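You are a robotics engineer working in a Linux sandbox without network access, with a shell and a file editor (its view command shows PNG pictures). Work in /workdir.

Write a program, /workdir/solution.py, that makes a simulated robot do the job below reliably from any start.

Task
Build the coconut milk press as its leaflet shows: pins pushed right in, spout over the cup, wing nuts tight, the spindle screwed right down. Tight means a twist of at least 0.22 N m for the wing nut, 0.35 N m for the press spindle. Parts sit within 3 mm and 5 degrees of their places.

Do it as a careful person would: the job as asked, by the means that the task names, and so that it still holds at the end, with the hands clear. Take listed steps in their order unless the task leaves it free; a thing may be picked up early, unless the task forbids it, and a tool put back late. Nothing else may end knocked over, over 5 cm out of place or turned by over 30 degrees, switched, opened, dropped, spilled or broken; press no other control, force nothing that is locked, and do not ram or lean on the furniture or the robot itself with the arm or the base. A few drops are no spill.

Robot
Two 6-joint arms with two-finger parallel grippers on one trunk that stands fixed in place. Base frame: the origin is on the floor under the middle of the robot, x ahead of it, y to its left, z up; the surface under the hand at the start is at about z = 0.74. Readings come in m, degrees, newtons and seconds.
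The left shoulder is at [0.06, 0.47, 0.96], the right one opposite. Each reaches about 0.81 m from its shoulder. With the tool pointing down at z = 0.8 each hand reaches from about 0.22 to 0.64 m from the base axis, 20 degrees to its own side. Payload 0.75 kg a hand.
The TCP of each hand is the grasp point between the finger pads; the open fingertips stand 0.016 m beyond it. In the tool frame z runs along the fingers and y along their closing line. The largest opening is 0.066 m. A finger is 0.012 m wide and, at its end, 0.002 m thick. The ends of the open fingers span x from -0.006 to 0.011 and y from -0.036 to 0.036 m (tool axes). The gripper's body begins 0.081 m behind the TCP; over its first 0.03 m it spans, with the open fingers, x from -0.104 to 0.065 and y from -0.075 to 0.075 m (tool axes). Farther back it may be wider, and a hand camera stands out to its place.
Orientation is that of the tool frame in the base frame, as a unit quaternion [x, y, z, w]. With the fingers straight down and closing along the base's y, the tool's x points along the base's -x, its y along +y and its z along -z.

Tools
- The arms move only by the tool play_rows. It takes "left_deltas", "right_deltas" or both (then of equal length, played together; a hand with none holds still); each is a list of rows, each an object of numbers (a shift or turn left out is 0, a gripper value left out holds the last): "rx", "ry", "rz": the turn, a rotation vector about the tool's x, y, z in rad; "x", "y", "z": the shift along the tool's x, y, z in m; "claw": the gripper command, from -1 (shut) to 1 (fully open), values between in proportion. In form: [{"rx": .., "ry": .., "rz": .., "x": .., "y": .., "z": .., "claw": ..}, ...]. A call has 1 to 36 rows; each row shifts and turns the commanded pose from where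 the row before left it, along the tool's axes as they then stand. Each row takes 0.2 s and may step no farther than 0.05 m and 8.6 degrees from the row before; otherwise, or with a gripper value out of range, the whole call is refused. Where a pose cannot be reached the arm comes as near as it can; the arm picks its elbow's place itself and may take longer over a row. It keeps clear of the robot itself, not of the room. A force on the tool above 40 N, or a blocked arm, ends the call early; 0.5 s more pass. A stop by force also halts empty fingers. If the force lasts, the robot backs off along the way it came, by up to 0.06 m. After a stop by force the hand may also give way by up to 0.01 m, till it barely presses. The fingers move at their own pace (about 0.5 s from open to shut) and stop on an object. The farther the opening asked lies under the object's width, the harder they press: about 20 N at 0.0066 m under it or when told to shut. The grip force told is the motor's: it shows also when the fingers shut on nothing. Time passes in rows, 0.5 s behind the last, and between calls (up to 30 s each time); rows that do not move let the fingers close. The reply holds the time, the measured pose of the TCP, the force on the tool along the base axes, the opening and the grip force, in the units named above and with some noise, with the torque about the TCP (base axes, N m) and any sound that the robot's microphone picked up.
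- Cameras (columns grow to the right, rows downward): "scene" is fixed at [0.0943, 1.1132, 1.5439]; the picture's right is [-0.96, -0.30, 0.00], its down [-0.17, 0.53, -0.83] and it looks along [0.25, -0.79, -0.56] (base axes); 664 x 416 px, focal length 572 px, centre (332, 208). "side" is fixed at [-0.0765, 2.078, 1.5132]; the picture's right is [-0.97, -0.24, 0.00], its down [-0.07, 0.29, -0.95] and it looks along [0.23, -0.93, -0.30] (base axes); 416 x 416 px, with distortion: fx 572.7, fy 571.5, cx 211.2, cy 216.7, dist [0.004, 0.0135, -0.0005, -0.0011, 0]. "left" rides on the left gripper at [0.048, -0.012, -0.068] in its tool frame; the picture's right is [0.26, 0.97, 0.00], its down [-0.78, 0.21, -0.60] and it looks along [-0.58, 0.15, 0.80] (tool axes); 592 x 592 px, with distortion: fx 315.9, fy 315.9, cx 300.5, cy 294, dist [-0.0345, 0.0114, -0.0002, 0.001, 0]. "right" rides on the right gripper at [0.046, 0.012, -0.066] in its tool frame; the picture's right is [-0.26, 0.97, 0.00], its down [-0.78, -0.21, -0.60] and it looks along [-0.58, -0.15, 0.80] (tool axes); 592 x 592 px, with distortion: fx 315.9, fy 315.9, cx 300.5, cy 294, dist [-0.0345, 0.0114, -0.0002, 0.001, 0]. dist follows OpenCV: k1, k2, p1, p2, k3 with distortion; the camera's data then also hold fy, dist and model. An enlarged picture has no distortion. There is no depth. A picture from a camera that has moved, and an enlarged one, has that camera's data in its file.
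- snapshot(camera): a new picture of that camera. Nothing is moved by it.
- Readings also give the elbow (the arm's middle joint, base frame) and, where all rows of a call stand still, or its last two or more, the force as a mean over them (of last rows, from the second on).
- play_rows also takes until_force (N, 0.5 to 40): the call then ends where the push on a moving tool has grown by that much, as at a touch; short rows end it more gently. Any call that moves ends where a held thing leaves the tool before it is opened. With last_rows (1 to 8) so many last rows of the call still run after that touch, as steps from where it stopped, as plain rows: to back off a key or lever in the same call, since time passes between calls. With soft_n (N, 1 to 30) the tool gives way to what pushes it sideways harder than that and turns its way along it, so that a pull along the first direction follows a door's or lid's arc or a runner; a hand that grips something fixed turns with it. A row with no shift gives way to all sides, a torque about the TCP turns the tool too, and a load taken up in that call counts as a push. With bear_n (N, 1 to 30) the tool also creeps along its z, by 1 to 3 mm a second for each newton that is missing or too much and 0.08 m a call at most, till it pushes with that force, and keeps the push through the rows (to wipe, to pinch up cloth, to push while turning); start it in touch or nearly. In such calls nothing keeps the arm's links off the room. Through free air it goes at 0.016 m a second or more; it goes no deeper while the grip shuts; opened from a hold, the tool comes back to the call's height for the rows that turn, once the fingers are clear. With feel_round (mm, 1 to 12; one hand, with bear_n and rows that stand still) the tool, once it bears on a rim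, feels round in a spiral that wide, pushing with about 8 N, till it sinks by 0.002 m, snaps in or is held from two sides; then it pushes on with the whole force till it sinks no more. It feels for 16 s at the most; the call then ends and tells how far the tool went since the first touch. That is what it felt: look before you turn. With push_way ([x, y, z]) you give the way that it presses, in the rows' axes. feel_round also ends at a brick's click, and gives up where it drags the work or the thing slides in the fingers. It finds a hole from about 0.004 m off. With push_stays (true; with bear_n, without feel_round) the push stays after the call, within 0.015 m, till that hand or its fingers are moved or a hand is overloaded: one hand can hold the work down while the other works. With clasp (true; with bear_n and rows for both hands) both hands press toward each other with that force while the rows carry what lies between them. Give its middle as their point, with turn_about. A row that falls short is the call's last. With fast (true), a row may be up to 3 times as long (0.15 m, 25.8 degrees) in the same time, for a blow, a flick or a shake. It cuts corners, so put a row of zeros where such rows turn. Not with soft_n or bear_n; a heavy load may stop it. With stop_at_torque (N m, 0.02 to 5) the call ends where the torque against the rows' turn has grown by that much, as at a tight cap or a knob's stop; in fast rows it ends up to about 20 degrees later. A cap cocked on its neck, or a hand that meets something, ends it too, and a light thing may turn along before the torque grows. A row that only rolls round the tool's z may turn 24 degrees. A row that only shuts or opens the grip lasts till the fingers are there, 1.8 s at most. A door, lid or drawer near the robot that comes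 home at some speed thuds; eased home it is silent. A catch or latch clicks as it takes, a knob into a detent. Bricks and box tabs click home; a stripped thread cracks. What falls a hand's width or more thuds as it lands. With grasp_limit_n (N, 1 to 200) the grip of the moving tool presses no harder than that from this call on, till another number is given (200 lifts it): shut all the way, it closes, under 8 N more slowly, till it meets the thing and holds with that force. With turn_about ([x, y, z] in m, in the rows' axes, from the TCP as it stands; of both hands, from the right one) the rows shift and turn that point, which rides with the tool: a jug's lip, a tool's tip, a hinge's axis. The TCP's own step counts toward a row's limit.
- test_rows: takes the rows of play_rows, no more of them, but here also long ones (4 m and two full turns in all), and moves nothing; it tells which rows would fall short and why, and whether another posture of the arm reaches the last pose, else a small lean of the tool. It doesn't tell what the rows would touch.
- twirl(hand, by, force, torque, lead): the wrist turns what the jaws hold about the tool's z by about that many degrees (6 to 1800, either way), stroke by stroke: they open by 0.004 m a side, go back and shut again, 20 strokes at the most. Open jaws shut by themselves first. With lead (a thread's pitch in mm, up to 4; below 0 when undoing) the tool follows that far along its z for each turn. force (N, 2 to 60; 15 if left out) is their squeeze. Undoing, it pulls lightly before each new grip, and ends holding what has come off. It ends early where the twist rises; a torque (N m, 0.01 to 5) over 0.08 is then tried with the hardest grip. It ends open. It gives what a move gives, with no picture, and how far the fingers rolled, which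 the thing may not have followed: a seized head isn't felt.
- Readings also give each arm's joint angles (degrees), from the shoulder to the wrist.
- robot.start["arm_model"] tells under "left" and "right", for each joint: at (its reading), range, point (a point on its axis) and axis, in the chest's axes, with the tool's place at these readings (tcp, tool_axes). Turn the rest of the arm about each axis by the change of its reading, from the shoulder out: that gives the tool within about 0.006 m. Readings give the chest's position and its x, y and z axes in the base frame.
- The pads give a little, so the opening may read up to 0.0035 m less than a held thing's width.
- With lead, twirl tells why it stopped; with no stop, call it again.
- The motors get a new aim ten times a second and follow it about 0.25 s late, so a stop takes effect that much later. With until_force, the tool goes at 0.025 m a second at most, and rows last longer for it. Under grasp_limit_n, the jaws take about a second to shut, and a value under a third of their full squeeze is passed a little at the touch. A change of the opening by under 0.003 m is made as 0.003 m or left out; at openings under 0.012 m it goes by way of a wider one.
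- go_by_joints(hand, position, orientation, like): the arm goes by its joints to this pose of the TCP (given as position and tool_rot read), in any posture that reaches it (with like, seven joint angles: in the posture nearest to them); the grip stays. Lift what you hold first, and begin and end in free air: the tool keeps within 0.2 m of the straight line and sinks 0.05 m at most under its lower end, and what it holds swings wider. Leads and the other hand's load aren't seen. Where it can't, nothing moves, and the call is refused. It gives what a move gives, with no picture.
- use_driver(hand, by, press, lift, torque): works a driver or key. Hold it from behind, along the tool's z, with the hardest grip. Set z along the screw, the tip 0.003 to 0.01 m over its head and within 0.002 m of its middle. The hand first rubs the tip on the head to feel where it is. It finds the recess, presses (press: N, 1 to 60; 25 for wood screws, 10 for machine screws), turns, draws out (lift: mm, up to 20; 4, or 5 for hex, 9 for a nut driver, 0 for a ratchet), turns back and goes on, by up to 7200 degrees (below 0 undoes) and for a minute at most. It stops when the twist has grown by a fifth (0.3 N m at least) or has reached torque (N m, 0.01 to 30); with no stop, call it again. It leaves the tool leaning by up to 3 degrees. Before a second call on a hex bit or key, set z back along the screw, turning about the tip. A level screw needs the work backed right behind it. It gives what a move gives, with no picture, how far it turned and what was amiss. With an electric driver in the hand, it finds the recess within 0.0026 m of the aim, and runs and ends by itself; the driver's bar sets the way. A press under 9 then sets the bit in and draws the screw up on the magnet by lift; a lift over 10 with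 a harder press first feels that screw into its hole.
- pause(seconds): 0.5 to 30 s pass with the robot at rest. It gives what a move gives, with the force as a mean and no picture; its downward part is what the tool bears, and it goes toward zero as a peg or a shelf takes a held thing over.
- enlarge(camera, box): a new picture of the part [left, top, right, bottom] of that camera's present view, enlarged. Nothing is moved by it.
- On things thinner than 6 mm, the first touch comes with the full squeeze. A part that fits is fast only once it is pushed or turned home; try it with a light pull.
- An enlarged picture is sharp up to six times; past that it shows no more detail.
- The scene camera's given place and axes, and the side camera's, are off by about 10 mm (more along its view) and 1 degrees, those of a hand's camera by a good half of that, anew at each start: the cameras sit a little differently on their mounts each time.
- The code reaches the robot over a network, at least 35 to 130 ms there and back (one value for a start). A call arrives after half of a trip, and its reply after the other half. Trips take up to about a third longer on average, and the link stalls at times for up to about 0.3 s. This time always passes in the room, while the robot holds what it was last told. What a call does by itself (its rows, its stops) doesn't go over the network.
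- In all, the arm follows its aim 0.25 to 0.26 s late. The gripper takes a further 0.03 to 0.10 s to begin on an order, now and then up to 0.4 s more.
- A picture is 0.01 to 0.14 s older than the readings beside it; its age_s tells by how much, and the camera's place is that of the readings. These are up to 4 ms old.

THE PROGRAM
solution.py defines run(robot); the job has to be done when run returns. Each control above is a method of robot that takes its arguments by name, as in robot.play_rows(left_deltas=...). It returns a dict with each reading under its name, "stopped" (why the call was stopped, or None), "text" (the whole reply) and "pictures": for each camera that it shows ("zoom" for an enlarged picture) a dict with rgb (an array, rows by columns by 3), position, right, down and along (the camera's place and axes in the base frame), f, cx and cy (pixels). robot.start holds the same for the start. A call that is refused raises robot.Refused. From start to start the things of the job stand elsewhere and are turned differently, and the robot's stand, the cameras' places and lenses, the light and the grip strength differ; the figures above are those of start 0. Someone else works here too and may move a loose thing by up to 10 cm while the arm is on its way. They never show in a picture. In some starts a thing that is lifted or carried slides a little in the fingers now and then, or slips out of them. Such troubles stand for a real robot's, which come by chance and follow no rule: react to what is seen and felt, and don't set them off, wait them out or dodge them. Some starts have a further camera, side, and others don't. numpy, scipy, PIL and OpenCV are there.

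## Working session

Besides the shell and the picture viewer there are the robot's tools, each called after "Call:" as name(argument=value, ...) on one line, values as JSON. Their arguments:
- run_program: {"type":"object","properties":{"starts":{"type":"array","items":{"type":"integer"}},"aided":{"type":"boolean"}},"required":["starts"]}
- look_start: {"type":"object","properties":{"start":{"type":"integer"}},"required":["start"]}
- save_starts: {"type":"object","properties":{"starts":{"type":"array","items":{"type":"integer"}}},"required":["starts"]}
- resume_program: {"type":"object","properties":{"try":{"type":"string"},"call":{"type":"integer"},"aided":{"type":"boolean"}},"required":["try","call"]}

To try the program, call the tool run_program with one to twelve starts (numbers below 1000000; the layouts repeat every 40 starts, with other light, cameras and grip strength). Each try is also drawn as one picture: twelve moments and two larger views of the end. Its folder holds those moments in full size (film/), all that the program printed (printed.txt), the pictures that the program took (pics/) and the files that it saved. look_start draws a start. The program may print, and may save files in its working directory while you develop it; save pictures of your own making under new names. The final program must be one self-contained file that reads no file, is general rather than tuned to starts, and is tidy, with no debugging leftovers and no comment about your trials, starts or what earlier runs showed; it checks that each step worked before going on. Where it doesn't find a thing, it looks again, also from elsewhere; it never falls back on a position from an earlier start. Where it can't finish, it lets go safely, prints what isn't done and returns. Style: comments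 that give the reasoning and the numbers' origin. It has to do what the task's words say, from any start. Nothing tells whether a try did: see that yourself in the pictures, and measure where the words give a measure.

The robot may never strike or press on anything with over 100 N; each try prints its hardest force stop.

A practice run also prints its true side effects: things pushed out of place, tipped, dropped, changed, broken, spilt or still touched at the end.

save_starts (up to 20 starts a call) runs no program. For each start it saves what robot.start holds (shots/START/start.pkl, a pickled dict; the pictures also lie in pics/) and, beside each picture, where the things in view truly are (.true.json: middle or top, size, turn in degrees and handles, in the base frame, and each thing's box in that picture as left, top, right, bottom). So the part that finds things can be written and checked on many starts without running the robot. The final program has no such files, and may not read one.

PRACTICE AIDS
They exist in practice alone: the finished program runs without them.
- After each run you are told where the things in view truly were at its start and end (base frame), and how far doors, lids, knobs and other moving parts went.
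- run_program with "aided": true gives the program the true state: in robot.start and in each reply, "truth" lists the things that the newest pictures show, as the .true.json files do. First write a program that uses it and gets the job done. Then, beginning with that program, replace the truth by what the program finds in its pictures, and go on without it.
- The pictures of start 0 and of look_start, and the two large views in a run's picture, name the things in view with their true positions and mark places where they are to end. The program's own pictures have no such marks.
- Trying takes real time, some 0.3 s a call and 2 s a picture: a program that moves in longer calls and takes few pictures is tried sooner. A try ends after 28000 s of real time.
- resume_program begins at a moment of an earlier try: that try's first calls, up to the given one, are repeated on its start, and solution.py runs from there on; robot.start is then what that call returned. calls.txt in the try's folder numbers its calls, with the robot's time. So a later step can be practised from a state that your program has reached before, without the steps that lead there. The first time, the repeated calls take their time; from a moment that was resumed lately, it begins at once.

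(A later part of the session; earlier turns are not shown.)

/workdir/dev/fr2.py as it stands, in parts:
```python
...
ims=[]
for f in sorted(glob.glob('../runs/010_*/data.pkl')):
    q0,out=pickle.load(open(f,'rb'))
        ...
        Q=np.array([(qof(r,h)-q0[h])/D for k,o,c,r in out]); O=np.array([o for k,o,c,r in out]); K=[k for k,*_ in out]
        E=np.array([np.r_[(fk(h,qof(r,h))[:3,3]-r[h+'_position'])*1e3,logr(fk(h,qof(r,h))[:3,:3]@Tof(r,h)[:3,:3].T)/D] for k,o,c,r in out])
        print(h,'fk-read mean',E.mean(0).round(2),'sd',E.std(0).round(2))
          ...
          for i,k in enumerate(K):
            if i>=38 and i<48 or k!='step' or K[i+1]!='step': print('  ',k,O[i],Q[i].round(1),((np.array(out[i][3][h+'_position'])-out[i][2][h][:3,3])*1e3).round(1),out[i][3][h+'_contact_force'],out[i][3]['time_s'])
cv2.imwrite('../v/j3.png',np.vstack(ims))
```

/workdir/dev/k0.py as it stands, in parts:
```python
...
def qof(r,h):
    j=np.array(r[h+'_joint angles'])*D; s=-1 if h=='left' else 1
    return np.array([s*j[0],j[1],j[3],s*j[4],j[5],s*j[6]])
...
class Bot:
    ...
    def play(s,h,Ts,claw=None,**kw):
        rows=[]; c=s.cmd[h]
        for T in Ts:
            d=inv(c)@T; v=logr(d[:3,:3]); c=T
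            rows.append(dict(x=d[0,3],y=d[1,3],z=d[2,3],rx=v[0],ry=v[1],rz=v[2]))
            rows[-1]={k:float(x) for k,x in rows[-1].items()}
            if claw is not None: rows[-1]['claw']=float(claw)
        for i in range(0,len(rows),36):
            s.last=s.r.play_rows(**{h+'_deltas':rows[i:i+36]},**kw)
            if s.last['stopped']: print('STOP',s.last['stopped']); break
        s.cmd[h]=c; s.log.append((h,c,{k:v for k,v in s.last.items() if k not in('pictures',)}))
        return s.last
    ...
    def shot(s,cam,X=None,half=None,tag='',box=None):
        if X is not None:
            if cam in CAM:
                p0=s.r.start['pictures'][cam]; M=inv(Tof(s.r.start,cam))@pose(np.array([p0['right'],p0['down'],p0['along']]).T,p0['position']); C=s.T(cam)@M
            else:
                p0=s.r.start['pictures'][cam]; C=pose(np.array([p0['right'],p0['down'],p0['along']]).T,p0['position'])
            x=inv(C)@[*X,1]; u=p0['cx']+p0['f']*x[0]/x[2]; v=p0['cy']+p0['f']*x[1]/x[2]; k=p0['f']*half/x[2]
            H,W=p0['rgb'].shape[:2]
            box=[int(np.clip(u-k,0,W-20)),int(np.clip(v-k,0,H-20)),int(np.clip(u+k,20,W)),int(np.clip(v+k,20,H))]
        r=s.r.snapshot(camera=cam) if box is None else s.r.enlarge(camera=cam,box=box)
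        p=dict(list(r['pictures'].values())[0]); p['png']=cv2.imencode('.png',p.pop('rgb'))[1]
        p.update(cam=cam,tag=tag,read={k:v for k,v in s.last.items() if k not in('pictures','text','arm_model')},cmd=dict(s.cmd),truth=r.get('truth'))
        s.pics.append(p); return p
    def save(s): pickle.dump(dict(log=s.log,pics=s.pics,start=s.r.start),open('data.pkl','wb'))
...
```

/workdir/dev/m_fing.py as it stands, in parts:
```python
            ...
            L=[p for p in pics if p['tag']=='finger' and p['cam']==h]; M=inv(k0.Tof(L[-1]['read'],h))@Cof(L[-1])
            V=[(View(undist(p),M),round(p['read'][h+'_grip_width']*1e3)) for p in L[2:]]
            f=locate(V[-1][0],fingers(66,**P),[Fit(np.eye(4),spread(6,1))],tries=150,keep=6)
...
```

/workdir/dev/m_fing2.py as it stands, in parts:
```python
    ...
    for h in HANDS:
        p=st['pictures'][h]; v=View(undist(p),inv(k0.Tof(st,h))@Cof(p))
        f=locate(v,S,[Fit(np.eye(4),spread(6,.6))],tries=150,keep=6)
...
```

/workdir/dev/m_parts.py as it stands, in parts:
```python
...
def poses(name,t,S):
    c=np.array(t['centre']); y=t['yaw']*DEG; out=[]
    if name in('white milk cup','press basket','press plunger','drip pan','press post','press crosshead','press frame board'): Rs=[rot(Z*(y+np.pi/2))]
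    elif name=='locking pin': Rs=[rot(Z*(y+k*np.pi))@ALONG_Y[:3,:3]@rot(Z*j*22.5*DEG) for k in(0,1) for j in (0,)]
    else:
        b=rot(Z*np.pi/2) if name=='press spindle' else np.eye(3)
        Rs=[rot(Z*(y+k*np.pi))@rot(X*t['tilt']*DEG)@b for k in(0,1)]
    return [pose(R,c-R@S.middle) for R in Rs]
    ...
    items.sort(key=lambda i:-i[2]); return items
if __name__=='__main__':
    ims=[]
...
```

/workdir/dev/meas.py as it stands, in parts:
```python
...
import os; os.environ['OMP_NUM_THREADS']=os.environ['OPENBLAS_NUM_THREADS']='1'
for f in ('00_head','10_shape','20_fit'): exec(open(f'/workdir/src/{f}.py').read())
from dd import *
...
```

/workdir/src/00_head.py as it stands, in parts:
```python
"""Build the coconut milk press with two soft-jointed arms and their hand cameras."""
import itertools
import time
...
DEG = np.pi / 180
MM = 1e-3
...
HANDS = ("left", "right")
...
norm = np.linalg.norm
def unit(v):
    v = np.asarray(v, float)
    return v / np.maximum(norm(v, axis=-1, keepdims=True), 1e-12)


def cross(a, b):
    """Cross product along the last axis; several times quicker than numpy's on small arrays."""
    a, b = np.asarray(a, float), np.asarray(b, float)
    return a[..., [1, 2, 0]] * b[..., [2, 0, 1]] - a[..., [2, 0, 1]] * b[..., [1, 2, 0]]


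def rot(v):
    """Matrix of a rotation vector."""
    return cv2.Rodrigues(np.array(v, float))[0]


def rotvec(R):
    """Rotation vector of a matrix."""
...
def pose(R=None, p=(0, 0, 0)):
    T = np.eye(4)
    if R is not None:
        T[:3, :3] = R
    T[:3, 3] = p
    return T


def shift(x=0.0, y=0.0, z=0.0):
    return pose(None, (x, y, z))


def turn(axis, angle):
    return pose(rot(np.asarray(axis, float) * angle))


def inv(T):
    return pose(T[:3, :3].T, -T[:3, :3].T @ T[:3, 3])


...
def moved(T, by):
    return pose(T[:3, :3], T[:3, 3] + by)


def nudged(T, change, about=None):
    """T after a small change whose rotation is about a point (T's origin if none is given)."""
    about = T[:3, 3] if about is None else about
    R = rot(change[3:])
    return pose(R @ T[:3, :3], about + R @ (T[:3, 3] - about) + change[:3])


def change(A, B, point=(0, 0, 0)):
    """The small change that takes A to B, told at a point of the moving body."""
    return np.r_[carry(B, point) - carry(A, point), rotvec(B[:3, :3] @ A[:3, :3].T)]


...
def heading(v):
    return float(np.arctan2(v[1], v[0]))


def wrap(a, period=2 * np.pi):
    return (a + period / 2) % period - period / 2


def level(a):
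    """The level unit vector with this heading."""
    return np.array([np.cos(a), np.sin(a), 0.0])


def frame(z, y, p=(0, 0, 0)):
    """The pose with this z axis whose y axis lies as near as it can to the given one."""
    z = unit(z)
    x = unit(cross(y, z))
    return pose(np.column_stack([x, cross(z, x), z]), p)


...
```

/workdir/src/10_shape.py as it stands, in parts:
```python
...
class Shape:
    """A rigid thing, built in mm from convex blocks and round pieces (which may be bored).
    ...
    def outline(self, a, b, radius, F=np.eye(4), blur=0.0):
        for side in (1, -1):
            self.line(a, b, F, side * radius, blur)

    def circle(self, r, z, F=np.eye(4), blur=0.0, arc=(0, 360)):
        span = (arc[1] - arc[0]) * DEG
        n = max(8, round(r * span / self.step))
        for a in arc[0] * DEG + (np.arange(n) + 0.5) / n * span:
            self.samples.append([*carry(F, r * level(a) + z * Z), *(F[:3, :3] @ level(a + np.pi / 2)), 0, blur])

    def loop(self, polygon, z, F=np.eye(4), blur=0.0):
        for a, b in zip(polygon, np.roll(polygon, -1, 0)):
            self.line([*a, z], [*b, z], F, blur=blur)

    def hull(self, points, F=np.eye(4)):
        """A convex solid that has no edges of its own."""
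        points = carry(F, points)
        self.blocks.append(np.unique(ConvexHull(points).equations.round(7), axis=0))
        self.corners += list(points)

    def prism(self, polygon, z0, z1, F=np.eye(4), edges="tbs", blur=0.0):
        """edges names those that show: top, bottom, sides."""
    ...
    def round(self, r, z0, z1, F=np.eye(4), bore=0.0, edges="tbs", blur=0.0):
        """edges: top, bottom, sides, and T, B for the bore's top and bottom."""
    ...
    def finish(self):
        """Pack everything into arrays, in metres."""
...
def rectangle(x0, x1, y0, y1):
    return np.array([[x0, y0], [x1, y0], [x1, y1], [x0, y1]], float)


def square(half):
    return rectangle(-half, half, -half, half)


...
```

```bash
cd /workdir; cat > src/30_parts.py <<'E'


# ---------------------------------------------------------------- the kit and the hand
# All sizes are in mm, measured by fitting these shapes to enlarged pictures of the real things.
# Each part's z points up in the finished press. The press's x points from the cup to the
# pedestal, on whose axis its origin lies.

TABLE = 0.74          # height of the table, from the job's description
BOARD = 8 * MM        # thickness of the two boards that the parts are laid out on
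POST_Y, CUP_X, PLATE, PIN_Z, RECESS_Z, PAN_FLOOR, SHOULDER_Z = 80, -94, 12, 28.2, 47.3, 13, 138


def base_shape():
    s = Shape(3)
    s.prism(rectangle(-129.3, 65.3, -101.3, 101.3), 0.7, PLATE - 0.7, edges="")
    corners = rectangle(-127.5, 63.5, -99.5, 99.5)  # axes of the plate's rounded edges
    for a, b in zip(corners, np.roll(corners, -1, 0)):
        for z in (2.5, PLATE - 2.5):
            s.outline([*a, z], [*b, z], 2.5, blur=0.2)
    s.round(52, PLATE, RECESS_Z, edges="b", blur=0.3)
    s.round(52, RECESS_Z, 56, bore=30.5, edges="tTB")
    s.outline(PLATE * Z, 56 * Z, 52)
    s.round(32, PLATE, 16, shift(CUP_X), bore=29, edges="tT")
    for y in (POST_Y, -POST_Y):
        F = shift(0, y)
        s.prism(rectangle(-16.1, 16.1, -14.3, 14.3), PLATE, 43.5, F)
        s.prism(square(14.5), 43.5, 47.4, F, edges="ts")
        s.loop(square(10.2), 47.4, F)
        s.circle(3.3, -16.1, shift(0, y, PIN_Z) @ ALONG_X)
    return s.finish()


def board_shape(holders):
    s = Shape(3)
    s.prism(rectangle(-150, 150, -125, 125), 0, 8, blur=0.3)
    if holders:
        for y in (85, 25):
            s.prism(square(15), 8, 24, shift(100, y))
            s.loop(square(10), 24, shift(100, y))
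        s.round(18, 8, 50, shift(85, -60), bore=8.9, edges="tbsT")
    return s.finish()


def cup_shape():
    s = Shape(2)
    s.round(25, 0, 4, edges="b", blur=0.2)
    s.round(26, 4, 37, bore=25.3, edges="")
    s.round(27, 37, 38, bore=25.45, edges="tT")
    s.circle(23.55, 4)
    for z in range(1, 37, 3):  # the wall widens toward the rim
        s.outline(z * Z, (z + 3) * Z, 25 + 2 * (z + 1) / 38)
    return s.finish()


def pan_shape():
    s = Shape(3)
    s.round(30, 0, 9, edges="b", blur=0.3)
    s.round(60, 9, PAN_FLOOR, edges="")
    s.round(60, PAN_FLOOR, 30, bore=57, edges="")
    s.outline(9 * Z, 30 * Z, 60)
    for r, z in ((60, 30), (57, 30), (57, PAN_FLOOR), (60, 9)):
        s.circle(r, z, arc=(-167, 167))
    for side in (1, -1):  # the spout's two walls
        s.prism(rectangle(-86, -61, side * 8.3, side * 10.8), 9, 26.8, edges="")
        for y, z in ((10.8, 26.8), (8.3, 26.8), (8.3, PAN_FLOOR), (10.8, 9)):
            s.line([-86, side * y, z], [-61, side * y, z])
        s.line([-86, side * 10.8, 9], [-86, side * 10.8, 26.8])
    s.line([-86, -8.3, PAN_FLOOR], [-86, 8.3, PAN_FLOOR])
    for a in (45, 135, 225, 315):  # the lugs that centre the basket
        s.prism(rectangle(43.6, 50.2, -4.2, 4.2), PAN_FLOOR, 19.5, turn(Z, a * DEG), edges="tb", blur=0.4)
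    return s.finish()


def basket_shape():
    s = Shape(2.5)
    s.round(42.5, 0, 65, bore=40.6, edges="tTBbs")
    return s.finish()


def plunger_shape():
    s = Shape(2)
    s.round(39, 0, 7.2, edges="tbs")
    s.round(11, 7.2, 72.7)
    s.circle(10, 74)
    return s.finish()


def post_shape():
    s = Shape(2)
    s.prism(square(8), 0, SHOULDER_Z)
    s.loop(square(8), 22.5)
    s.round(3.9, SHOULDER_Z, 164.8, edges="bs")
    s.circle(3, 166)
    for x in (8, -8):
        s.circle(3.5, x, shift(0, 0, PIN_Z - PLATE) @ ALONG_X, blur=0.4)
    return s.finish()


def pin_shape():
    """The pin's z runs from its eight-sided head to its tip."""
    s = Shape(1)
    s.prism([7.75 * level((k + 0.5) * np.pi / 4)[:2] for k in range(8)], -19.4, 0, blur=0.1)
    s.round(3, 0, 28.2, edges="s")
    s.circle(1.45, 31.2)
    s.corners.append(31.2 * Z)
    return s.finish()


def crosshead_shape():
    s = Shape(2.5)
    s.prism(rectangle(-17, 17, -96, 96), 0, 16)
    s.round(16, 16, 26, bore=9.9, edges="tbsT")
    for y in (POST_Y, -POST_Y):
        s.circle(4.6, 16, shift(0, y))
    return s.finish()


def nut_shape():
    s = Shape(1)
    s.round(8.65, 0, 12.7, bore=4.17, edges="tbsTB")
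    wing = np.array([[8.5, 4.6], [17.9, 11.1], [19.9, 20.2], [13.6, 21.9], [8.4, 14.4]])
    for side in (1, -1):
        s.prism(wing * [side, 1], -1.87, 1.87, turn(X, np.pi / 2), edges="tb", blur=0.15)
    return s.finish()


def spindle_shape():
    s = Shape(1.5)
    s.round(7.9, 2, 40.4, edges="s", blur=0.3)
    s.circle(5.4, 0)
    s.corners.append(np.zeros(3))
    s.round(12, 40.4, 86)
    bar = shift(0, 0, 77.1) @ ALONG_Y
    s.round(5, -30.7, 30.7, bar, edges="s")
    for F in (bar, bar @ turn(X, np.pi)):
        s.round(7.9, 32.2, 52.5, F, edges="sb")
        s.circle(5.9, 54.5, F, blur=0.3)
    return s.finish()


def finger_section(depth, width):
    """A finger's x range and y range (mm, tool axes) at this depth behind its tip."""
    inner = width / 2 + 0.1 * depth
    return -1.3 - 0.361 * depth, 8.95 + 0.188 * depth, inner, width / 2 + min(0.9 + 0.478 * depth, 25)


TIP = 16  # the fingertips' z in the tool frame, from the robot's description


@functools.cache
def fingers_shape(width):
    """Both fingers at an opening in whole mm, with the edges that show in their own camera."""
    s = Shape(1.5)
    for side in (1, -1):
        def corner(i, j, depth):
            section = finger_section(depth, width)
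            return [section[i], side * section[j], TIP - depth]

        def window(slope, depth):  # the three-cornered hole, on the inner face
            return [2.5 + slope * (depth - 17.5), side * finger_section(depth, width)[2], TIP - depth]

        for depths in ((0, 50), (50, 82)):
            s.hull([corner(i, j, d) for i in (0, 1) for j in (2, 3) for d in depths])
        s.round(10.7, width / 2 + 6, width / 2 + 25, shift(17, 0, -54) @ turn(X, -side * np.pi / 2), edges="")
        for i, j, depth in ((1, 3, 42), (0, 2, 60), (1, 2, 42), (0, 3, 50)):
            s.line(corner(i, j, 0), corner(i, j, depth))
        s.line(corner(0, 2, 0), corner(1, 2, 0))
        for slope, depth in ((0.19, 42), (-0.361, 60)):
            s.line(window(slope, 17.5), window(slope, depth))
    return s.finish()


def body_shape():
    """The gripper behind its fingers, and the wrist: rail, motor, camera, spare camera's case."""
    s = Shape()
    for x0, x1, y, z0, z1 in ((-25, 25, 75, -105, -81), (-32, 32, 32, -215, -81), (25, 68, 26, -100, -64),
                              (-104, -30, 25, -152, -102)):
        s.prism(rectangle(x0, x1, -y, y), z0, z1, edges="")
    return s.finish()


@functools.cache
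def hand_balls(width):
    """Balls (x, y, z, radius; m) that fill the hand at an opening in whole mm."""
    balls = []
    for depth in (1, 3.5, 6.5, 10, 14, 19, 25, 32, 41, 52, 66, 80):
        x0, x1, inner, outer = finger_section(depth, width)
        r = (outer - inner) / 2
        for x in np.linspace(x0 + r, x1 - r + 7 * (depth > 60), 4 if depth < 12 else 3):
            balls += [[x, side * (inner + r), TIP - depth, r] for side in (1, -1)]
    balls += [[x, y, -94, 15] for x in (-12, 12) for y in np.linspace(-63, 63, 7)]
    balls += [[0, 0, z, 36] for z in (-120, -145, -170, -200)]
    balls += [[54, y, -80, 17] for y in (-12, 12)] + [[35, 0, -95, 13]]
    balls += [[-78, 0, -127, 31], [-48, 0, -130, 24]]
    return np.array(balls) * MM


def part_balls(shape, most=110):
    """Balls that stand for a carried part."""
    balls = np.column_stack([shape.points, np.abs(shape.radii)])
    balls = np.unique(balls.round(4), axis=0)
    chosen, far = [0], norm(balls - balls[0], axis=1)
    while len(chosen) < most and far.max() > 2 * MM:
        chosen.append(far.argmax())
        far = np.minimum(far, norm(balls - balls[chosen[-1]], axis=1))
    return balls[chosen]


BODY = body_shape()
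E
sed -i 's/^import itertools/import functools\nimport itertools/' src/00_head.py
cat > src/40_arm.py <<'E'


# ---------------------------------------------------------------- the arms
# Lengths and limits are those of robot.start["arm_model"]; its third joint is locked.

UPPER, ELBOW_SET, FORE, HAND = np.hypot(0.3, 0.06), np.arctan2(0.06, 0.3), 0.3, 0.1997
LOWEST = np.array([-175, -104, 2, -175, -105, -175]) * DEG
HIGHEST = np.array([175, 70, 178, 175, 126, 175]) * DEG
WIDEST = 0.066


def spin(a, i, j):
    """Rotation matrices that turn axis i toward axis j by the angles a."""
    R = np.zeros(np.shape(a) + (3, 3))
    R[..., 3 - i - j, 3 - i - j] = 1
    R[..., i, i] = R[..., j, j] = np.cos(a)
    R[..., j, i] = np.sin(a)
    R[..., i, j] = -R[..., j, i]
    return R


class Chain:
    """An arm at the joint angles q (one set or many): tool pose T, joint axes and points on them."""

    def __init__(self, shoulder, q):
        q = np.moveaxis(np.asarray(q, float), -1, 0)
        waist = spin(q[0], 0, 1)
        fore = waist @ spin(q[1] + q[2], 2, 0)
        rolled = fore @ spin(q[3], 0, 1)
        R = rolled @ spin(q[4], 2, 0) @ spin(q[5], 0, 1)
        self.elbow = shoulder + UPPER * (waist @ spin(q[1] + ELBOW_SET, 2, 0))[..., 2]
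        self.wrist = self.elbow + FORE * fore[..., 2]
        self.T = np.zeros(R.shape[:-2] + (4, 4))
        self.T[..., :3, :3], self.T[..., :3, 3], self.T[..., 3, 3] = R, self.wrist + HAND * R[..., 2], 1
        self.axes = np.stack([waist[..., 2], waist[..., 1], waist[..., 1], fore[..., 2], rolled[..., 1], R[..., 2]], -2)
        self.shoulder = shoulder + 0 * self.elbow
        self.points = np.stack([self.shoulder] * 2 + [self.elbow] + [self.wrist] * 3, -2)

    def jacobian(self, point):
        return np.vstack([cross(self.axes, point - self.points).T, self.axes.T])

    def load(self):
        """Gravity's torque on each joint (N m), from rough masses; it only scales fitted terms."""
        masses = ((0.8, (self.shoulder + self.elbow) / 2, 2), (0.75, (self.elbow + self.wrist) / 2, 4),
                  (0.85, self.wrist + 0.075 * self.axes[..., 5, :], 6))
        return sum(9.81 * m * (cross(c[..., None, :] - self.points, -Z) * self.axes).sum(-1) * (np.arange(6) < n)
                   for m, c, n in masses)

    def balls(self):
        """Balls that fill the upper arm and the forearm."""
        t = np.linspace(0, 1, 7)[:, None]
        links = [a[..., None, :] * (1 - t) + b[..., None, :] * t
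                 for a, b in ((self.shoulder, self.elbow), (self.elbow, self.wrist))]
        centres = np.concatenate([links[0][..., 3:6, :], links[1]], -2)
        return np.concatenate([centres, np.full(centres.shape[:-1] + (1,), 0.042)], -1)


def joints_for(shoulder, T):
    """Joint angles for tool poses, with the wrist bent either way: (..., 2, 6), NaN out of reach."""
    w = T[..., :3, 3] - HAND * T[..., :3, 2] - shoulder
    with np.errstate(invalid="ignore"):
        bend = np.arccos(((w * w).sum(-1) - UPPER ** 2 - FORE ** 2) / (2 * UPPER * FORE))
    waist = np.arctan2(w[..., 1], w[..., 0])
    lean = (np.arctan2(np.hypot(w[..., 0], w[..., 1]), w[..., 2])
            - np.arctan2(FORE * np.sin(bend), UPPER + FORE * np.cos(bend)))
    M = np.swapaxes(spin(waist, 0, 1) @ spin(lean + bend, 2, 0), -1, -2) @ T[..., :3, :3]
    return np.stack([np.stack([waist, lean - ELBOW_SET, bend + ELBOW_SET, np.arctan2(s * M[..., 1, 2], s * M[..., 0, 2]),
                               s * np.arccos(np.clip(M[..., 2, 2], -1, 1)), np.arctan2(s * M[..., 2, 1], -s * M[..., 2, 0])], -1)
                     for s in (1, -1)], -2)


def strain(q):
    """How awkward a posture is: 0 when easy, infinite when out of bounds. Near a stretched elbow
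    or a straight wrist a small move of the tool takes a large one of the joints."""
    def nearing(room, hard, soft):
        with np.errstate(invalid="ignore"):
            return np.where(room > hard * DEG, np.clip((soft * DEG - room) / ((soft - hard) * DEG), 0, 1) ** 2, np.inf)

    return (nearing(np.minimum(q - LOWEST, HIGHEST - q).min(-1), 3, 16) + 2 * nearing(q[..., 2] - ELBOW_SET, 14, 50)
            + 2 * nearing(np.abs(q[..., 4]), 8, 32))


class Trouble(Exception):
    """A step went wrong; the text says what was seen or felt."""


class Arm:
    """One arm: what its motors read, where it truly is, and how to get it somewhere exactly.

    Callers deal in true poses. The motors' readings q differ from the true joint angles by
    offsets and sag, which are calibrated from pictures. The command (aim) in turn has to lead the
    readings by each joint's friction, and by a remainder (trim) that is learnt along the way.
    """

    def __init__(self, rig, name):
        self.rig, self.name = rig, name
        self.side = 1 if name == "left" else -1
        self.shoulder = np.array([0.06, 0.47 * self.side, 0.96])
        self.offsets, self.sag = np.zeros(6), np.zeros(6)
        self.trim, self.sense = np.zeros(6), np.zeros(6)
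        self.held = None
        start = rig.robot.start
        self.read(start)
        self.aim = self.q.copy()
        self.lens = start["pictures"][name]
        camera = np.column_stack([self.lens[k] for k in ("right", "down", "along")])
        self.mount = inv(self.T) @ pose(rot(rotvec(camera)), self.lens["position"])

    def read(self, reply):
        a = np.array(reply[f"{self.name}_joint angles"])[[0, 1, 3, 4, 5, 6]] * DEG
        q = a * [-self.side, 1, 1, -self.side, 1, -self.side]
        # The angles come rounded to 0.1 degrees; the position is finer and makes up for that.
        chain = Chain(self.shoulder, q)
        J = chain.jacobian(chain.T[:3, 3])[:3]
        self.q = q + J.T @ np.linalg.solve(J @ J.T + 0.01 * np.eye(3), reply[f"{self.name}_position"] - chain.T[:3, 3])
        self.force = np.array(reply.get(f"{self.name}_mean force", reply[f"{self.name}_contact_force"]))
        self.moment = np.array(reply[f"{self.name}_moment"])
        self.width = reply[f"{self.name}_grip_width"]

    def errors(self, q):
        return self.offsets + self.sag * Chain(self.shoulder, q).load()

    def chain(self, q=None):
        q = self.q if q is None else q
        return Chain(self.shoulder, q + self.errors(q))

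    @property
    def T(self):
        return self.chain().T

    def postures(self, T):
        """Readings that would put the tool at these true poses, (..., 2, 6)."""
        q = joints_for(self.shoulder, T)
        q = q - self.errors(q)
        return wrap(q)

    def follow(self, poses, q=None):
        """Readings along true poses, going on from the posture q without a flip of the wrist."""
        q, path = self.q if q is None else q, []
        for options in self.postures(np.array(poses)):
            options = q + wrap(options - q)
            q = options[np.abs(options - q).sum(1).argmin()]
            path.append(q)
        return np.array(path)

    def friction(self, q):
        """Each joint's lag behind its command, and its droop, from hysteresis loops of these arms."""
        load = Chain(self.shoulder, q).load()
        return (LAG + LAG_BY_LOAD * np.abs(load)) * DEG, DROOP * load * DEG

    def rows(self, aims):
        """Rows through these commands, split where a step is too long for one row."""
        rows = []
        for aim in aims:
            for n in range(1, 200):
                T = Chain(self.shoulder, np.linspace(self.aim, aim, n + 1)).T
                steps = [np.r_[D[:3, 3], rotvec(D)] for D in (inv(a) @ b for a, b in zip(T, T[1:]))]
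                if all(norm(s[:3]) < 0.049 and norm(s[3:]) < 8.5 * DEG for s in steps):
                    break
            rows += [dict(zip(("x", "y", "z", "rx", "ry", "rz"), map(float, s))) for s in steps]
            self.aim = aim
        return rows

    def play(self, rows, **options):
        for i in range(0, len(rows), 36):
            reply = self.rig.call("play_rows", **{f"{self.name}_deltas": rows[i:i + 36]}, **options)
            if reply["stopped"]:
                self.aim, self.sense = self.q.copy(), np.zeros(6)
                raise Trouble(f"the {self.name} arm stopped: {reply['stopped']}")

    def lead(self, path, share=0.8):
        """Commands that draw the joints along a path of readings. A little less than the whole
        friction is allowed for: falling short is easier to mend than overshooting."""
        aims, before = [], self.q
        for q, lag, droop in zip(path, *self.friction(path)):
            self.sense = np.clip(self.sense + (q - before) / (0.05 * DEG), -1, 1)
            aims.append(q + self.trim - droop + share * self.sense * lag)
            before = q
        return aims

    def run(self, path, step=0.035, swing=7.5 * DEG):
        """Go along a finely given path of readings, at most so far a row, easing in and out."""
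        path = np.vstack([self.q, path])
        if not np.isfinite(path).all() or (path < LOWEST).any() or (path > HIGHEST).any():
            raise Trouble(f"a move is out of the {self.name} arm's reach")
        T = Chain(self.shoulder, path).T
        turns = np.arccos(np.clip((np.einsum("nij,nij->n", T[1:, :3, :3], T[:-1, :3, :3]) - 1) / 2, -1, 1))
        effort = np.max([norm(np.diff(T[:, :3, 3], axis=0), axis=1) / step, turns / swing,
                         np.abs(np.diff(path, axis=0)).max(1) / (12 * DEG)], 0)
        along = np.r_[0, np.cumsum(effort + 1e-9)]
        n = int(np.ceil(along[-1] + (along[-1] > 1.5)))
        pace = np.minimum(np.minimum(np.arange(n), np.arange(n)[::-1]) + 0.5, 1)
        marks = np.cumsum(pace) / pace.sum() * along[-1]
        self.play(self.rows(self.lead(np.column_stack([np.interp(marks, along, q) for q in path.T]))))

    def line(self, T, step=0.02, about=(0, 0, 0)):
        """Move straight to a true pose; the tool's point 'about' keeps to the line."""
        A, B = self.T @ shift(*about), T @ shift(*about)
        way = change(A, B)
        n = int(norm(way[:3]) / 0.005 + norm(way[3:]) / (3 * DEG)) + 1
        self.run(self.follow([nudged(A, way * k / n) @ shift(*-np.array(about)) for k in range(1, n + 1)]), step)

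    def settle(self, T, about=(0, 0, 0), within=0.5 * MM, slack=None, tries=8):
        """In free air, creep on till the tool's point 'about' is where T puts it. An error along
        the direction 'slack' counts little. Gives the error that is left."""
        goal = self.follow([T])[0]
        for k in range(tries + 1):
            miss = change(self.T, T, about)
            if slack is not None:
                miss[:3] -= 0.7 * slack * (miss[:3] @ slack)
            left = max(norm(miss[:3]), 0.05 * norm(miss[3:]))
            if left < within or k == tries:
                return left
            error, sense = goal - self.q, self.sense
            self.trim += 0.6 * np.clip(error * (error * sense > 0), -DEG, DEG)
            self.play(self.rows(self.lead(goal[None])))

    def grip(self, width, **options):
        self.play([{"claw": float(np.clip(2 * width / WIDEST - 1, -1, 1))}], **options)

    def wait(self):
        self.play([{"x": 0.0}] * 2)


LAG = np.array([0.2, 0.0, 0.0, 0.1, 0.1, 0.1])
LAG_BY_LOAD = np.array([0, 0.1, 0.09, 0, 0, 0])
DROOP = np.array([0, 0.04, 0.06, 0, 0, 0])
E
cat > dev/load.py <<'E'
# loads the solution's sources into the caller's globals (development only)
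import os; os.environ['OMP_NUM_THREADS']=os.environ['OPENBLAS_NUM_THREADS']='1'
import glob, sys
def sources(g,upto='99'):
    for f in sorted(glob.glob('/workdir/src/*.py')):
        if os.path.basename(f)[:2]<=upto: exec(compile(open(f).read(),f,'exec'),g)
    g['np'].set_printoptions(precision=2,suppress=True,linewidth=200)
def watchdog(sec):
    import threading, faulthandler
    def bark():
        print('WATCHDOG after',sec,'s'); faulthandler.dump_traceback(file=sys.stdout); sys.stdout.flush(); os._exit(3)
    t=threading.Timer(sec,bark); t.daemon=True; t.start()
E
cat > solution.py <<'E'
import sys; sys.path.append('/workdir/dev')
import load, pickle; load.sources(globals(),'40')
class Rig:
    def __init__(s,robot):
        s.robot=robot; s.arms=[Arm(s,h) for h in HANDS]; s.log=[]; s.tag=None
    def call(s,m,**a):
        r=getattr(s.robot,m)(**a)
        for arm in s.arms: arm.read(r)
        s.log.append((s.tag,[(x.aim.copy(),x.q.copy(),x.force) for x in s.arms])); s.last=r
        return r
def quat(R):
    v=rotvec(R); a=norm(v); return [*map(float,unit(v)*np.sin(a/2)),float(np.cos(a/2))]
def run(robot):
    load.watchdog(900); t0=time.time()
    rig=Rig(robot); rng=np.random.default_rng(1); res=[]
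    for arm in rig.arms:
        T=frame(-Z,Y,[.33,.42*arm.side,1.05]); rig.call('go_by_joints',hand=arm.name,position=list(map(float,T[:3,3])),orientation=quat(T)); arm.aim=arm.follow([T])[0]
        print(rig.last['text'][-150:], change(arm.T,T)*1e3)
    for arm in rig.arms:
        n=0
        for _ in range(1000):
            if n>=6: break
            p=np.array([rng.uniform(.3,.5),arm.side*rng.uniform(-.05,.3),rng.uniform(.93,1.)]); hd=heading(p-arm.shoulder)
            T=frame(-Z+level(hd+rng.uniform(-1,1))*rng.uniform(0,.7),level(rng.uniform(-3,3)),p)
            q=arm.postures(T)[0]
            if not strain(q)<1 or not strain(arm.postures(moved(T,[0,0,.06]))[0])<1.5: continue
            path=np.linspace(arm.q,arm.postures(moved(T,[0,0,.06]))[0],40)
            if arm.chain(path).T[:,2,3].min()<.94: continue
            n+=1; rig.tag=(arm.name,'far'); arm.run(path)
            rig.tag=(arm.name,'line'); arm.line(T)
            for m in range(3):
                errs=[]; rig.tag=(arm.name,'settle')
                for k in range(5):
                    errs.append(norm(change(arm.T,T)[:3])*1e3); arm.settle(T,within=.1*MM,tries=1)
                errs.append(norm(change(arm.T,T)[:3])*1e3)
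                rig.tag=(arm.name,'wait'); rig.call('pause',seconds=2); errs.append(norm(change(arm.T,T)[:3])*1e3)
                res.append(errs); T=moved(T,rng.normal(size=3)*(1.5*MM if m==0 else 4*MM))
        arm.run(np.linspace(arm.q,arm.postures(frame(-Z,Y,[.33,.42*arm.side,1.05]))[0],40))
    pickle.dump(rig.log,open('data.pkl','wb')); res=np.array(res); np.save('res',res); print(np.median(res,0),np.percentile(res,90,0),time.time()-t0)
E
cat > dev/mock.py <<'E'
# minimal stand-in robot: ideal arms, checks row limits
import load; load.sources(globals(),'40')
import sys; sys.path.append('/workdir'); from tr import start
class Mock:
    class Refused(Exception): pass
    def __init__(s,n):
        s.start=start(n); s.sh={h:np.array([.06,.47*(1 if h=='left' else -1),.96]) for h in HANDS}; s.sg={h:np.array([k,1,1,k,1,k]) for h,k in zip(HANDS,(-1,1))}
        s.q={h:np.array(s.start[h+'_joint angles'])[[0,1,3,4,5,6]]*DEG*s.sg[h] for h in HANDS}; s.w={h:.066 for h in HANDS}; s.t=0; s.calls=0
    def reply(s):
        r=dict(stopped=None,text='',time_s=s.t); s.calls+=1
        for h in HANDS:
            r[h+'_joint angles']=np.insert(s.q[h]*s.sg[h]/DEG,2,0); r[h+'_position']=Chain(s.sh[h],s.q[h]).T[:3,3]; r[h+'_contact_force']=r[h+'_moment']=np.zeros(3); r[h+'_grip_width']=s.w[h]
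        return r
    def goto(s,h,T):
        o=joints_for(s.sh[h],T); o=s.q[h]+wrap(o-s.q[h]); q=o[np.abs(o-s.q[h]).sum(1).argmin()]; assert np.isfinite(q).all(); s.q[h]=q
    def play_rows(s,**k):
        for h in HANDS:
            rows=k.get(h+'_deltas',[]); assert len(rows)<=36
            for r in rows:
                v=np.array([r.get(x,0) for x in('x','y','z','rx','ry','rz')]); assert norm(v[:3])<=.05 and norm(v[3:])<=(8.6 if v[:5].any() else 24)*DEG
                s.goto(h,Chain(s.sh[h],s.q[h]).T@pose(rot(v[3:]),v[:3])); s.t+=.2
                if 'claw' in r: s.w[h]=.033*(r['claw']+1)
        s.t+=.6; return s.reply()
    def go_by_joints(s,hand,position,orientation,like=None):
        o=np.array(orientation); s.goto(hand,pose(rot(unit(o[:3])*2*np.arctan2(norm(o[:3]),o[3])),position)); return s.reply()
    def pause(s,seconds): s.t+=seconds; return s.reply()
if __name__=='__main__':
    import runpy, os; os.chdir('/tmp'); m=Mock(0); runpy.run_path('/workdir/solution.py')['run'](m); print(m.t,m.calls)
E
python3 dev/mock.py
```

```text
 [-0.  0.  0.  0.  0.  0.]
 [-0. -0.  0. -0.  0. -0.]
[6.57 5.18 3.33 4.89 3.02 4.99 4.99] [9.67 9.6  9.12 9.59 8.73 9.59 9.59] 0.886474609375
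216.79999999999836 184
```

Call:
run_program(starts=[7])

```text
start 7: the program ran to its end; ended at 235 s after 184 calls; force stops 0; side effects: none; picture: runs/011_start7/film.png
truly, at the start (base frame, m): press base middle [0.432, 0.056, 0.768], turned -93.0 degrees; white milk cup middle [0.275, 0.464, 0.767], turned -144.0 degrees; drip pan middle [0.421, 0.293, 0.763], turned -167.0 degrees; press basket middle [0.558, 0.377, 0.78], turned 95.0 degrees; press plunger middle [0.583, 0.258, 0.783], turned -118.0 degrees; press post middle [0.52, -0.13, 0.831], turned -90.0 degrees; locking pin middle [0.326, -0.13, 0.755], turned -90.0 degrees; press post middle [0.52, -0.19, 0.831], turned -90.0 degrees; locking pin middle [0.326, -0.19, 0.755], turned -90.0 degrees; press crosshead middle [0.43, -0.215, 0.761], turned -90.0 degrees; wing nut middle [0.282, -0.247, 0.756], turned -15.0 degrees; wing nut middle [0.362, -0.367, 0.748], turned -41.0 degrees; press spindle middle [0.555, -0.313, 0.76], turned -16.0 degrees; press frame board middle [0.42, -0.215, 0.765], turned -90.0 degrees; press basket board middle [0.42, 0.377, 0.744], turned -90.0 degrees; press leaflet middle [0.756, 0.053, 0.873], turned -90.0 degrees
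truly, at the end (base frame, m): press base middle [0.432, 0.056, 0.768], turned -93.0 degrees; white milk cup middle [0.275, 0.464, 0.767], turned -144.0 degrees; drip pan middle [0.421, 0.293, 0.763], turned -167.0 degrees; press basket middle [0.558, 0.377, 0.78], turned 95.0 degrees; press plunger middle [0.583, 0.258, 0.783], turned -118.0 degrees; press post middle [0.52, -0.13, 0.831], turned -90.0 degrees; locking pin middle [0.326, -0.13, 0.755], turned -90.0 degrees; press post middle [0.52, -0.19, 0.831], turned -90.0 degrees; locking pin middle [0.326, -0.19, 0.755], turned -90.0 degrees; press crosshead middle [0.43, -0.215, 0.761], turned -90.0 degrees; wing nut middle [0.282, -0.247, 0.756], turned -15.0 degrees; wing nut middle [0.362, -0.367, 0.748], turned -41.0 degrees; press spindle middle [0.555, -0.313, 0.76], turned -16.0 degrees; press basket board middle [0.42, 0.377, 0.744], turned -90.0 degrees; press frame board middle [0.42, -0.215, 0.765], turned -90.0 degrees; stirrer pan middle [0.63, -0.515, 0.776], turned -90.0 degrees
0.9]
right_elbow: [0.1429, -0.397, 1.2451]
chest position: [0.0, -0.0001, 0.96]
chest axes: [[1.0, 0.0001, 0.0], [-0.0001, 1.0, 0.0], [0.0, 0.0, 1.0]] [ -0.65   1.31   4.9   -5.87 -21.88   1.92]
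.6]
right_elbow: [0.0409, -0.4741, 1.2651]
chest position: [0.0, -0.0001, 0.96]
chest axes: [[1.0, -0.0001, 0.0], [0.0001, 1.0, 0.0], [0.0, 0.0, 1.0]] [ -1.15  -1.7    4.9    2.29 -22.58  -1.89]
[3.08 1.66 1.32 1.53 1.38 1.07 0.87] [8.07 3.56 2.84 2.4  1.97 1.79 1.56] 167.27040147781372
```

```bash
cd /workdir; cat > dev/fr3.py <<'E'
import load,pickle,glob,sys; load.sources(globals(),'40')
run=sorted(glob.glob('/workdir/runs/*/res.npy'))[-1][:-7]; print(np.load(run+'res.npy')[::2].round(1))
log=pickle.load(open(run+'data.pkl','rb'))
for i,h in enumerate(HANDS):
    A=np.array([l[1][i][0] for l in log]); Q=np.array([l[1][i][1] for l in log]); tags=[l[0] for l in log]
    L=Chain(np.zeros(3),Q).load(); dq=np.diff(Q,axis=0,prepend=Q[:1])/DEG; c=(A-Q)/DEG
    for kind in('far','line','settle'):
      print(h,kind)
      for j in range(6):
        m=np.array([t==(h,kind) for t in tags])&(np.abs(dq[:,j])>.12); s=np.sign(dq[m,j])
        if m.sum()<4: continue
        M=np.column_stack([s,np.ones(m.sum())]); x=np.linalg.lstsq(M,c[m,j],rcond=None)[0]; print('  j',j+1,m.sum(),'lag,bias',x,'res %.2f'%(M@x-c[m,j]).std(),'load %.1f'%L[m,j].mean())
E
python3 dev/fr3.py
```

```text
[[4.1 4.6 3.1 2.2 1.4 1.2 0.6]
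 [2.1 1.5 1.  2.4 1.6 1.5 1. ]
 [1.4 1.5 1.1 0.9 1.2 1.3 1.2]
 [3.9 1.6 1.5 1.5 1.3 1.2 0.9]
 [2.7 1.6 0.8 1.1 1.4 1.4 1.4]
 [3.1 0.4 0.8 2.7 2.9 3.4 2.8]
 [2.4 2.  2.7 2.4 1.2 1.  1.3]
 [7.1 2.9 3.  3.  1.9 1.  0.6]
 [2.4 1.5 0.7 0.7 1.  1.  1. ]
 [0.5 1.7 1.6 2.  1.8 0.6 0.4]
 [7.1 3.  2.2 1.1 1.9 1.8 1.4]
 [2.5 0.9 0.7 1.2 0.5 0.7 0.6]
 [2.6 0.7 0.7 1.1 1.1 1.1 0.7]
 [9.1 3.6 1.2 0.8 0.8 1.3 1.1]]
left far
left line
left settle
  j 1 6 lag,bias [0.23 0.01] res 0.11 load 0.0
  j 2 10 lag,bias [ 0.36 -0.98] res 0.28 load 5.6
  j 3 19 lag,bias [ 0.36 -0.37] res 0.23 load 3.6
  j 4 18 lag,bias [-0.05  0.07] res 0.16 load -0.1
  j 5 27 lag,bias [ 0.01 -0.3 ] res 0.23 load 0.1
  j 6 19 lag,bias [ 0.11 -0.04] res 0.23 load -0.0
right far
  j 1 6 lag,bias [ 0.22 -0.  ] res 0.07 load 0.0
  j 2 6 lag,bias [ 0.63 -0.94] res 0.20 load 6.1
  j 3 6 lag,bias [ 0.5  -0.81] res 0.40 load 3.8
  j 4 6 lag,bias [0.18 0.1 ] res 0.14 load -0.0
  j 5 6 lag,bias [ 0.21 -0.13] res 0.21 load 0.2
  j 6 6 lag,bias [0.47 0.13] res 0.08 load 0.0
right line
  j 2 6 lag,bias [-0.24 -0.24] res 0.11 load 6.2
  j 3 6 lag,bias [0.02 0.02] res 0.23 load 3.7
  j 4 5 lag,bias [0.23 0.1 ] res 0.18 load -0.0
  j 5 6 lag,bias [ 0.18 -0.18] res 0.33 load 0.2
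  j 6 5 lag,bias [0.4  0.07] res 0.24 load -0.0
right settle
  j 1 13 lag,bias [0.24 0.01] res 0.11 load 0.0
  j 2 28 lag,bias [ 0.65 -1.01] res 0.36 load 6.0
  j 3 39 lag,bias [ 0.41 -0.59] res 0.22 load 3.7
  j 4 31 lag,bias [-0.04 -0.05] res 0.19 load -0.0
  j 5 50 lag,bias [ 0.02 -0.03] res 0.21 load 0.2
  j 6 27 lag,bias [0.13 0.23] res 0.28 load 0.0
```

```bash
cd /workdir; cat > dev/fr4.py <<'E'
import load,pickle,glob,sys; load.sources(globals(),'40')
run=sorted(glob.glob('/workdir/runs/*/res.npy'))[-1][:-7]
log=pickle.load(open(run+'data.pkl','rb'))
i=1;h='right'; n=0
for a,b in zip(log,log[1:]):
    if b[0] and b[0][0]==h and n<45:
        n+=1; A0,Q0,_=a[1][i]; A,Q,F=b[1][i]; T=lambda q:Chain(np.zeros(3),q).T
        print('%-6s'%b[0][1],'dA',' '.join('%5.2f'%x for x in np.clip((A-A0)/DEG,-9,9)),'| dQ',' '.join('%5.2f'%x for x in np.clip((Q-Q0)/DEG,-9,9)),'| c',' '.join('%5.2f'%x for x in (A-Q)/DEG),'| dp %.1f'%(1e3*norm(change(T(A0),T(A))[:3])))
E
python3 dev/fr4.py
```

```text
far    dA  9.00  9.00 -9.00 -5.90 -9.00 -9.00 | dQ  9.00  9.00 -9.00 -5.86 -9.00 -9.00 | c  0.27 -0.43 -1.05 -0.11 -0.12 -0.44 | dp 219.3
line   dA -0.00  1.43  9.00 -0.38 -9.00  1.38 | dQ -0.01  1.47  8.95 -0.41 -9.00  0.40 | c  0.28 -0.47  0.14 -0.08 -0.38  0.54 | dp 63.2
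settle dA  0.07 -0.93  0.06 -0.00 -0.18  0.27 | dQ  0.07  0.01  0.29 -0.11 -0.31  0.20 | c  0.28 -1.41 -0.09  0.03 -0.25  0.61 | dp 7.0
settle dA  0.03 -0.43 -0.52  0.16  0.02  0.15 | dQ  0.09 -0.10  0.03 -0.00  0.02  0.60 | c  0.22 -1.73 -0.64  0.19 -0.26  0.17 | dp 6.7
settle dA -0.12 -0.36 -0.13  0.07 -0.03 -0.16 | dQ  0.02 -0.46 -0.03  0.01 -0.17  0.00 | c  0.08 -1.64 -0.75  0.25 -0.11  0.01 | dp 3.7
settle dA -0.19 -0.09 -0.12  0.06  0.16 -0.21 | dQ  0.01 -0.05 -0.02  0.00  0.06  0.00 | c -0.12 -1.67 -0.84  0.31 -0.01 -0.20 | dp 1.8
settle dA -0.05 -0.06 -0.10  0.06  0.06 -0.21 | dQ  0.00 -0.02 -0.05 -0.00  0.17  0.00 | c -0.17 -1.71 -0.90  0.37 -0.13 -0.40 | dp 1.0
wait   dA  0.00  0.00  0.00  0.00  0.00  0.00 | dQ -0.03 -0.06 -0.10  0.09  0.03  0.00 | c -0.14 -1.65 -0.80  0.28 -0.16 -0.40 | dp 0.0
settle dA  0.54  1.10 -0.95 -0.05  0.64  0.09 | dQ  0.02  0.00 -0.47  0.31  0.12  0.00 | c  0.38 -0.56 -1.28 -0.07  0.36 -0.31 | dp 6.0
settle dA  0.09  0.09 -0.08 -0.14  0.13 -0.09 | dQ  0.10  0.01 -0.06 -0.00  0.05 -0.30 | c  0.38 -0.49 -1.31 -0.21  0.43 -0.10 | dp 0.4
settle dA  0.04  0.08 -0.05 -0.19  0.10  0.16 | dQ  0.08  0.04 -0.47 -0.11  0.60  0.00 | c  0.33 -0.45 -0.88 -0.29 -0.07  0.06 | dp 0.5
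settle dA -0.06  0.05  0.52 -0.13 -0.16  0.09 | dQ  0.03  0.02 -0.05 -0.19 -0.07  0.00 | c  0.25 -0.43 -0.31 -0.23 -0.16  0.14 | dp 3.8
settle dA -0.15  0.04  0.26 -0.02 -0.22  0.09 | dQ -0.02 -0.00  0.02 -0.11 -0.31  0.00 | c  0.12 -0.39 -0.06 -0.14 -0.06  0.23 | dp 2.1
wait   dA  0.00  0.00  0.00  0.00  0.00  0.00 | dQ  0.03  0.02  0.06 -0.18  0.03  0.00 | c  0.09 -0.41 -0.12  0.05 -0.10  0.23 | dp 0.0
settle dA  0.58 -2.13  1.84  0.08 -0.05  0.72 | dQ  0.47 -0.90  1.74 -0.02 -0.04  0.40 | c  0.20 -1.64 -0.02  0.15 -0.10  0.55 | dp 11.6
settle dA -0.32 -0.16 -0.52  0.13 -0.03  0.09 | dQ  0.03 -0.35  0.13  0.31 -0.20  0.00 | c -0.15 -1.46 -0.68 -0.04  0.07  0.64 | dp 5.2
settle dA -0.11  0.73 -0.16 -0.16  0.16  0.09 | dQ -0.05 -0.00  0.01 -0.08  0.00  0.10 | c -0.21 -0.73 -0.84 -0.13  0.23  0.62 | dp 4.9
settle dA -0.08  0.24 -0.16 -0.02  0.09  0.03 | dQ  0.00  0.01 -0.01 -0.30  0.19  0.50 | c -0.29 -0.49 -1.00  0.16  0.14  0.15 | dp 1.3
settle dA -0.08  0.05 -0.16  0.16 -0.05 -0.16 | dQ -0.12 -0.00 -0.24  0.30  0.14 -0.10 | c -0.26 -0.45 -0.91  0.02 -0.06  0.09 | dp 1.0
wait   dA  0.00  0.00  0.00  0.00  0.00  0.00 | dQ -0.02  0.06 -0.15 -0.01  0.08  0.00 | c -0.24 -0.51 -0.76  0.03 -0.14  0.09 | dp 0.0
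far    dA -4.46  9.00 -9.00  5.28  9.00  9.00 | dQ -4.39  9.00 -9.00  5.20  9.00  9.00 | c -0.31 -0.50 -1.07  0.11  0.02  0.50 | dp 62.3
line   dA -0.00  1.23  9.00 -0.05 -9.00  0.20 | dQ -0.07  1.41  8.74  0.11 -9.00  0.10 | c -0.24 -0.68  0.35 -0.05 -0.57  0.61 | dp 63.0
settle dA  0.01 -1.10  0.43 -0.15 -0.35 -0.00 | dQ -0.01  0.00  0.75 -0.00 -0.54  0.00 | c -0.22 -1.78  0.02 -0.19 -0.38  0.61 | dp 7.3
settle dA  0.03 -0.12 -0.20 -0.07 -0.02 -0.00 | dQ -0.03  0.00  0.14 -0.11 -0.17  0.10 | c -0.16 -1.91 -0.31 -0.15 -0.23  0.51 | dp 2.4
settle dA  0.13 -0.12 -0.32  0.04  0.16 -0.16 | dQ -0.02 -0.18  0.07 -0.21  0.17  0.20 | c -0.01 -1.84 -0.71  0.10 -0.25  0.15 | dp 3.2
settle dA  0.19 -0.01 -0.15  0.12 -0.07 -0.18 | dQ  0.02 -0.01 -0.12  0.11 -0.01  0.00 | c  0.16 -1.84 -0.74  0.11 -0.30 -0.03 | dp 2.4
settle dA  0.02 -0.00 -0.08  0.07 -0.05 -0.18 | dQ  0.00  0.01 -0.05  0.30 -0.37 -0.20 | c  0.18 -1.86 -0.77 -0.11  0.01 -0.01 | dp 0.8
wait   dA  0.00  0.00  0.00  0.00  0.00  0.00 | dQ  0.02 -0.07 -0.04  0.01 -0.05  0.00 | c  0.16 -1.79 -0.73 -0.12  0.06 -0.01 | dp 0.0
settle dA  0.25 -0.45  0.78 -0.18  0.16  0.24 | dQ  0.07 -0.43  0.38 -0.31 -0.00  0.00 | c  0.34 -1.82 -0.33  0.01  0.23  0.23 | dp 4.3
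settle dA  0.06  1.10 -0.52  0.16  0.26  0.10 | dQ  0.12 -0.17  0.12  0.11  0.54  0.00 | c  0.28 -0.55 -0.97  0.06 -0.06  0.33 | dp 6.8
settle dA -0.07  0.20 -0.17 -0.01 -0.16  0.03 | dQ  0.02  0.06 -0.19 -0.03  0.08  0.00 | c  0.18 -0.41 -0.94  0.08 -0.29  0.37 | dp 1.6
settle dA -0.15  0.16 -0.05  0.02 -0.11  0.03 | dQ  0.02  0.13 -0.00  0.04 -0.11  0.00 | c  0.02 -0.37 -0.99  0.06 -0.29  0.40 | dp 1.7
settle dA -0.14  0.09 -0.05 -0.03 -0.04  0.03 | dQ -0.03  0.29 -0.13 -0.01 -0.02  0.20 | c -0.09 -0.57 -0.91  0.04 -0.32  0.23 | dp 1.4
wait   dA  0.00  0.00  0.00  0.00  0.00  0.00 | dQ  0.02  0.01 -0.06 -0.09 -0.08  0.00 | c -0.11 -0.58 -0.85  0.13 -0.25  0.23 | dp 0.0
settle dA  0.53  1.64 -2.99  0.05  1.47  0.21 | dQ  0.02  1.47 -2.78  0.27  1.33  0.10 | c  0.39 -0.41 -1.06 -0.09 -0.10  0.35 | dp 9.5
settle dA  0.08 -1.12  0.52 -0.16  0.00 -0.09 | dQ  0.13  0.03 -0.13  0.01  0.06  0.00 | c  0.34 -1.56 -0.41 -0.27 -0.16  0.26 | dp 7.2
settle dA  0.00 -0.34  0.38 -0.13 -0.10 -0.10 | dQ  0.06  0.01 -0.06 -0.42  0.03  0.00 | c  0.28 -1.90  0.03  0.02 -0.29  0.15 | dp 1.7
settle dA -0.18 -0.35  0.41  0.16 -0.12 -0.03 | dQ  0.03 -0.28  0.46  0.01 -0.19  0.00 | c  0.08 -1.97 -0.03  0.17 -0.21  0.12 | dp 1.9
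settle dA -0.19 -0.18  0.13  0.11  0.16 -0.03 | dQ  0.00 -0.18  0.10  0.00 -0.00  0.00 | c -0.11 -1.97  0.00  0.28 -0.05  0.09 | dp 1.9
wait   dA  0.00  0.00  0.00  0.00  0.00  0.00 | dQ -0.00 -0.07  0.10 -0.00 -0.02  0.00 | c -0.11 -1.90 -0.09  0.28 -0.03  0.09 | dp 0.0
far    dA  9.00 -9.00  9.00 -7.30 -9.00  9.00 | dQ  9.00 -9.00  9.00 -6.79 -9.00  9.00 | c  0.28 -1.31  0.28 -0.23 -0.56  0.69 | dp 181.0
line   dA -0.03  3.06  9.00 -1.36 -9.00  2.31 | dQ  0.15  2.08  9.00 -1.22 -9.00  2.20 | c  0.10 -0.33  0.01 -0.38 -0.12  0.81 | dp 62.9
settle dA -0.29  0.34  0.08 -0.19  0.16  0.30 | dQ -0.05  0.24  0.24  0.02 -0.05  0.10 | c -0.14 -0.22 -0.15 -0.58  0.10  1.01 | dp 3.6
settle dA -0.07  0.20 -0.53 -0.20  0.15  0.24 | dQ -0.01  0.32 -0.01 -0.50  0.29  0.70 | c -0.20 -0.34 -0.68 -0.28 -0.04  0.55 | dp 3.1
settle dA -0.06  0.01 -0.07  0.16 -0.06 -0.16 | dQ -0.00 -0.01  0.01 -0.30  0.01  0.20 | c -0.26 -0.32 -0.75  0.18 -0.11  0.19 | dp 0.6
```

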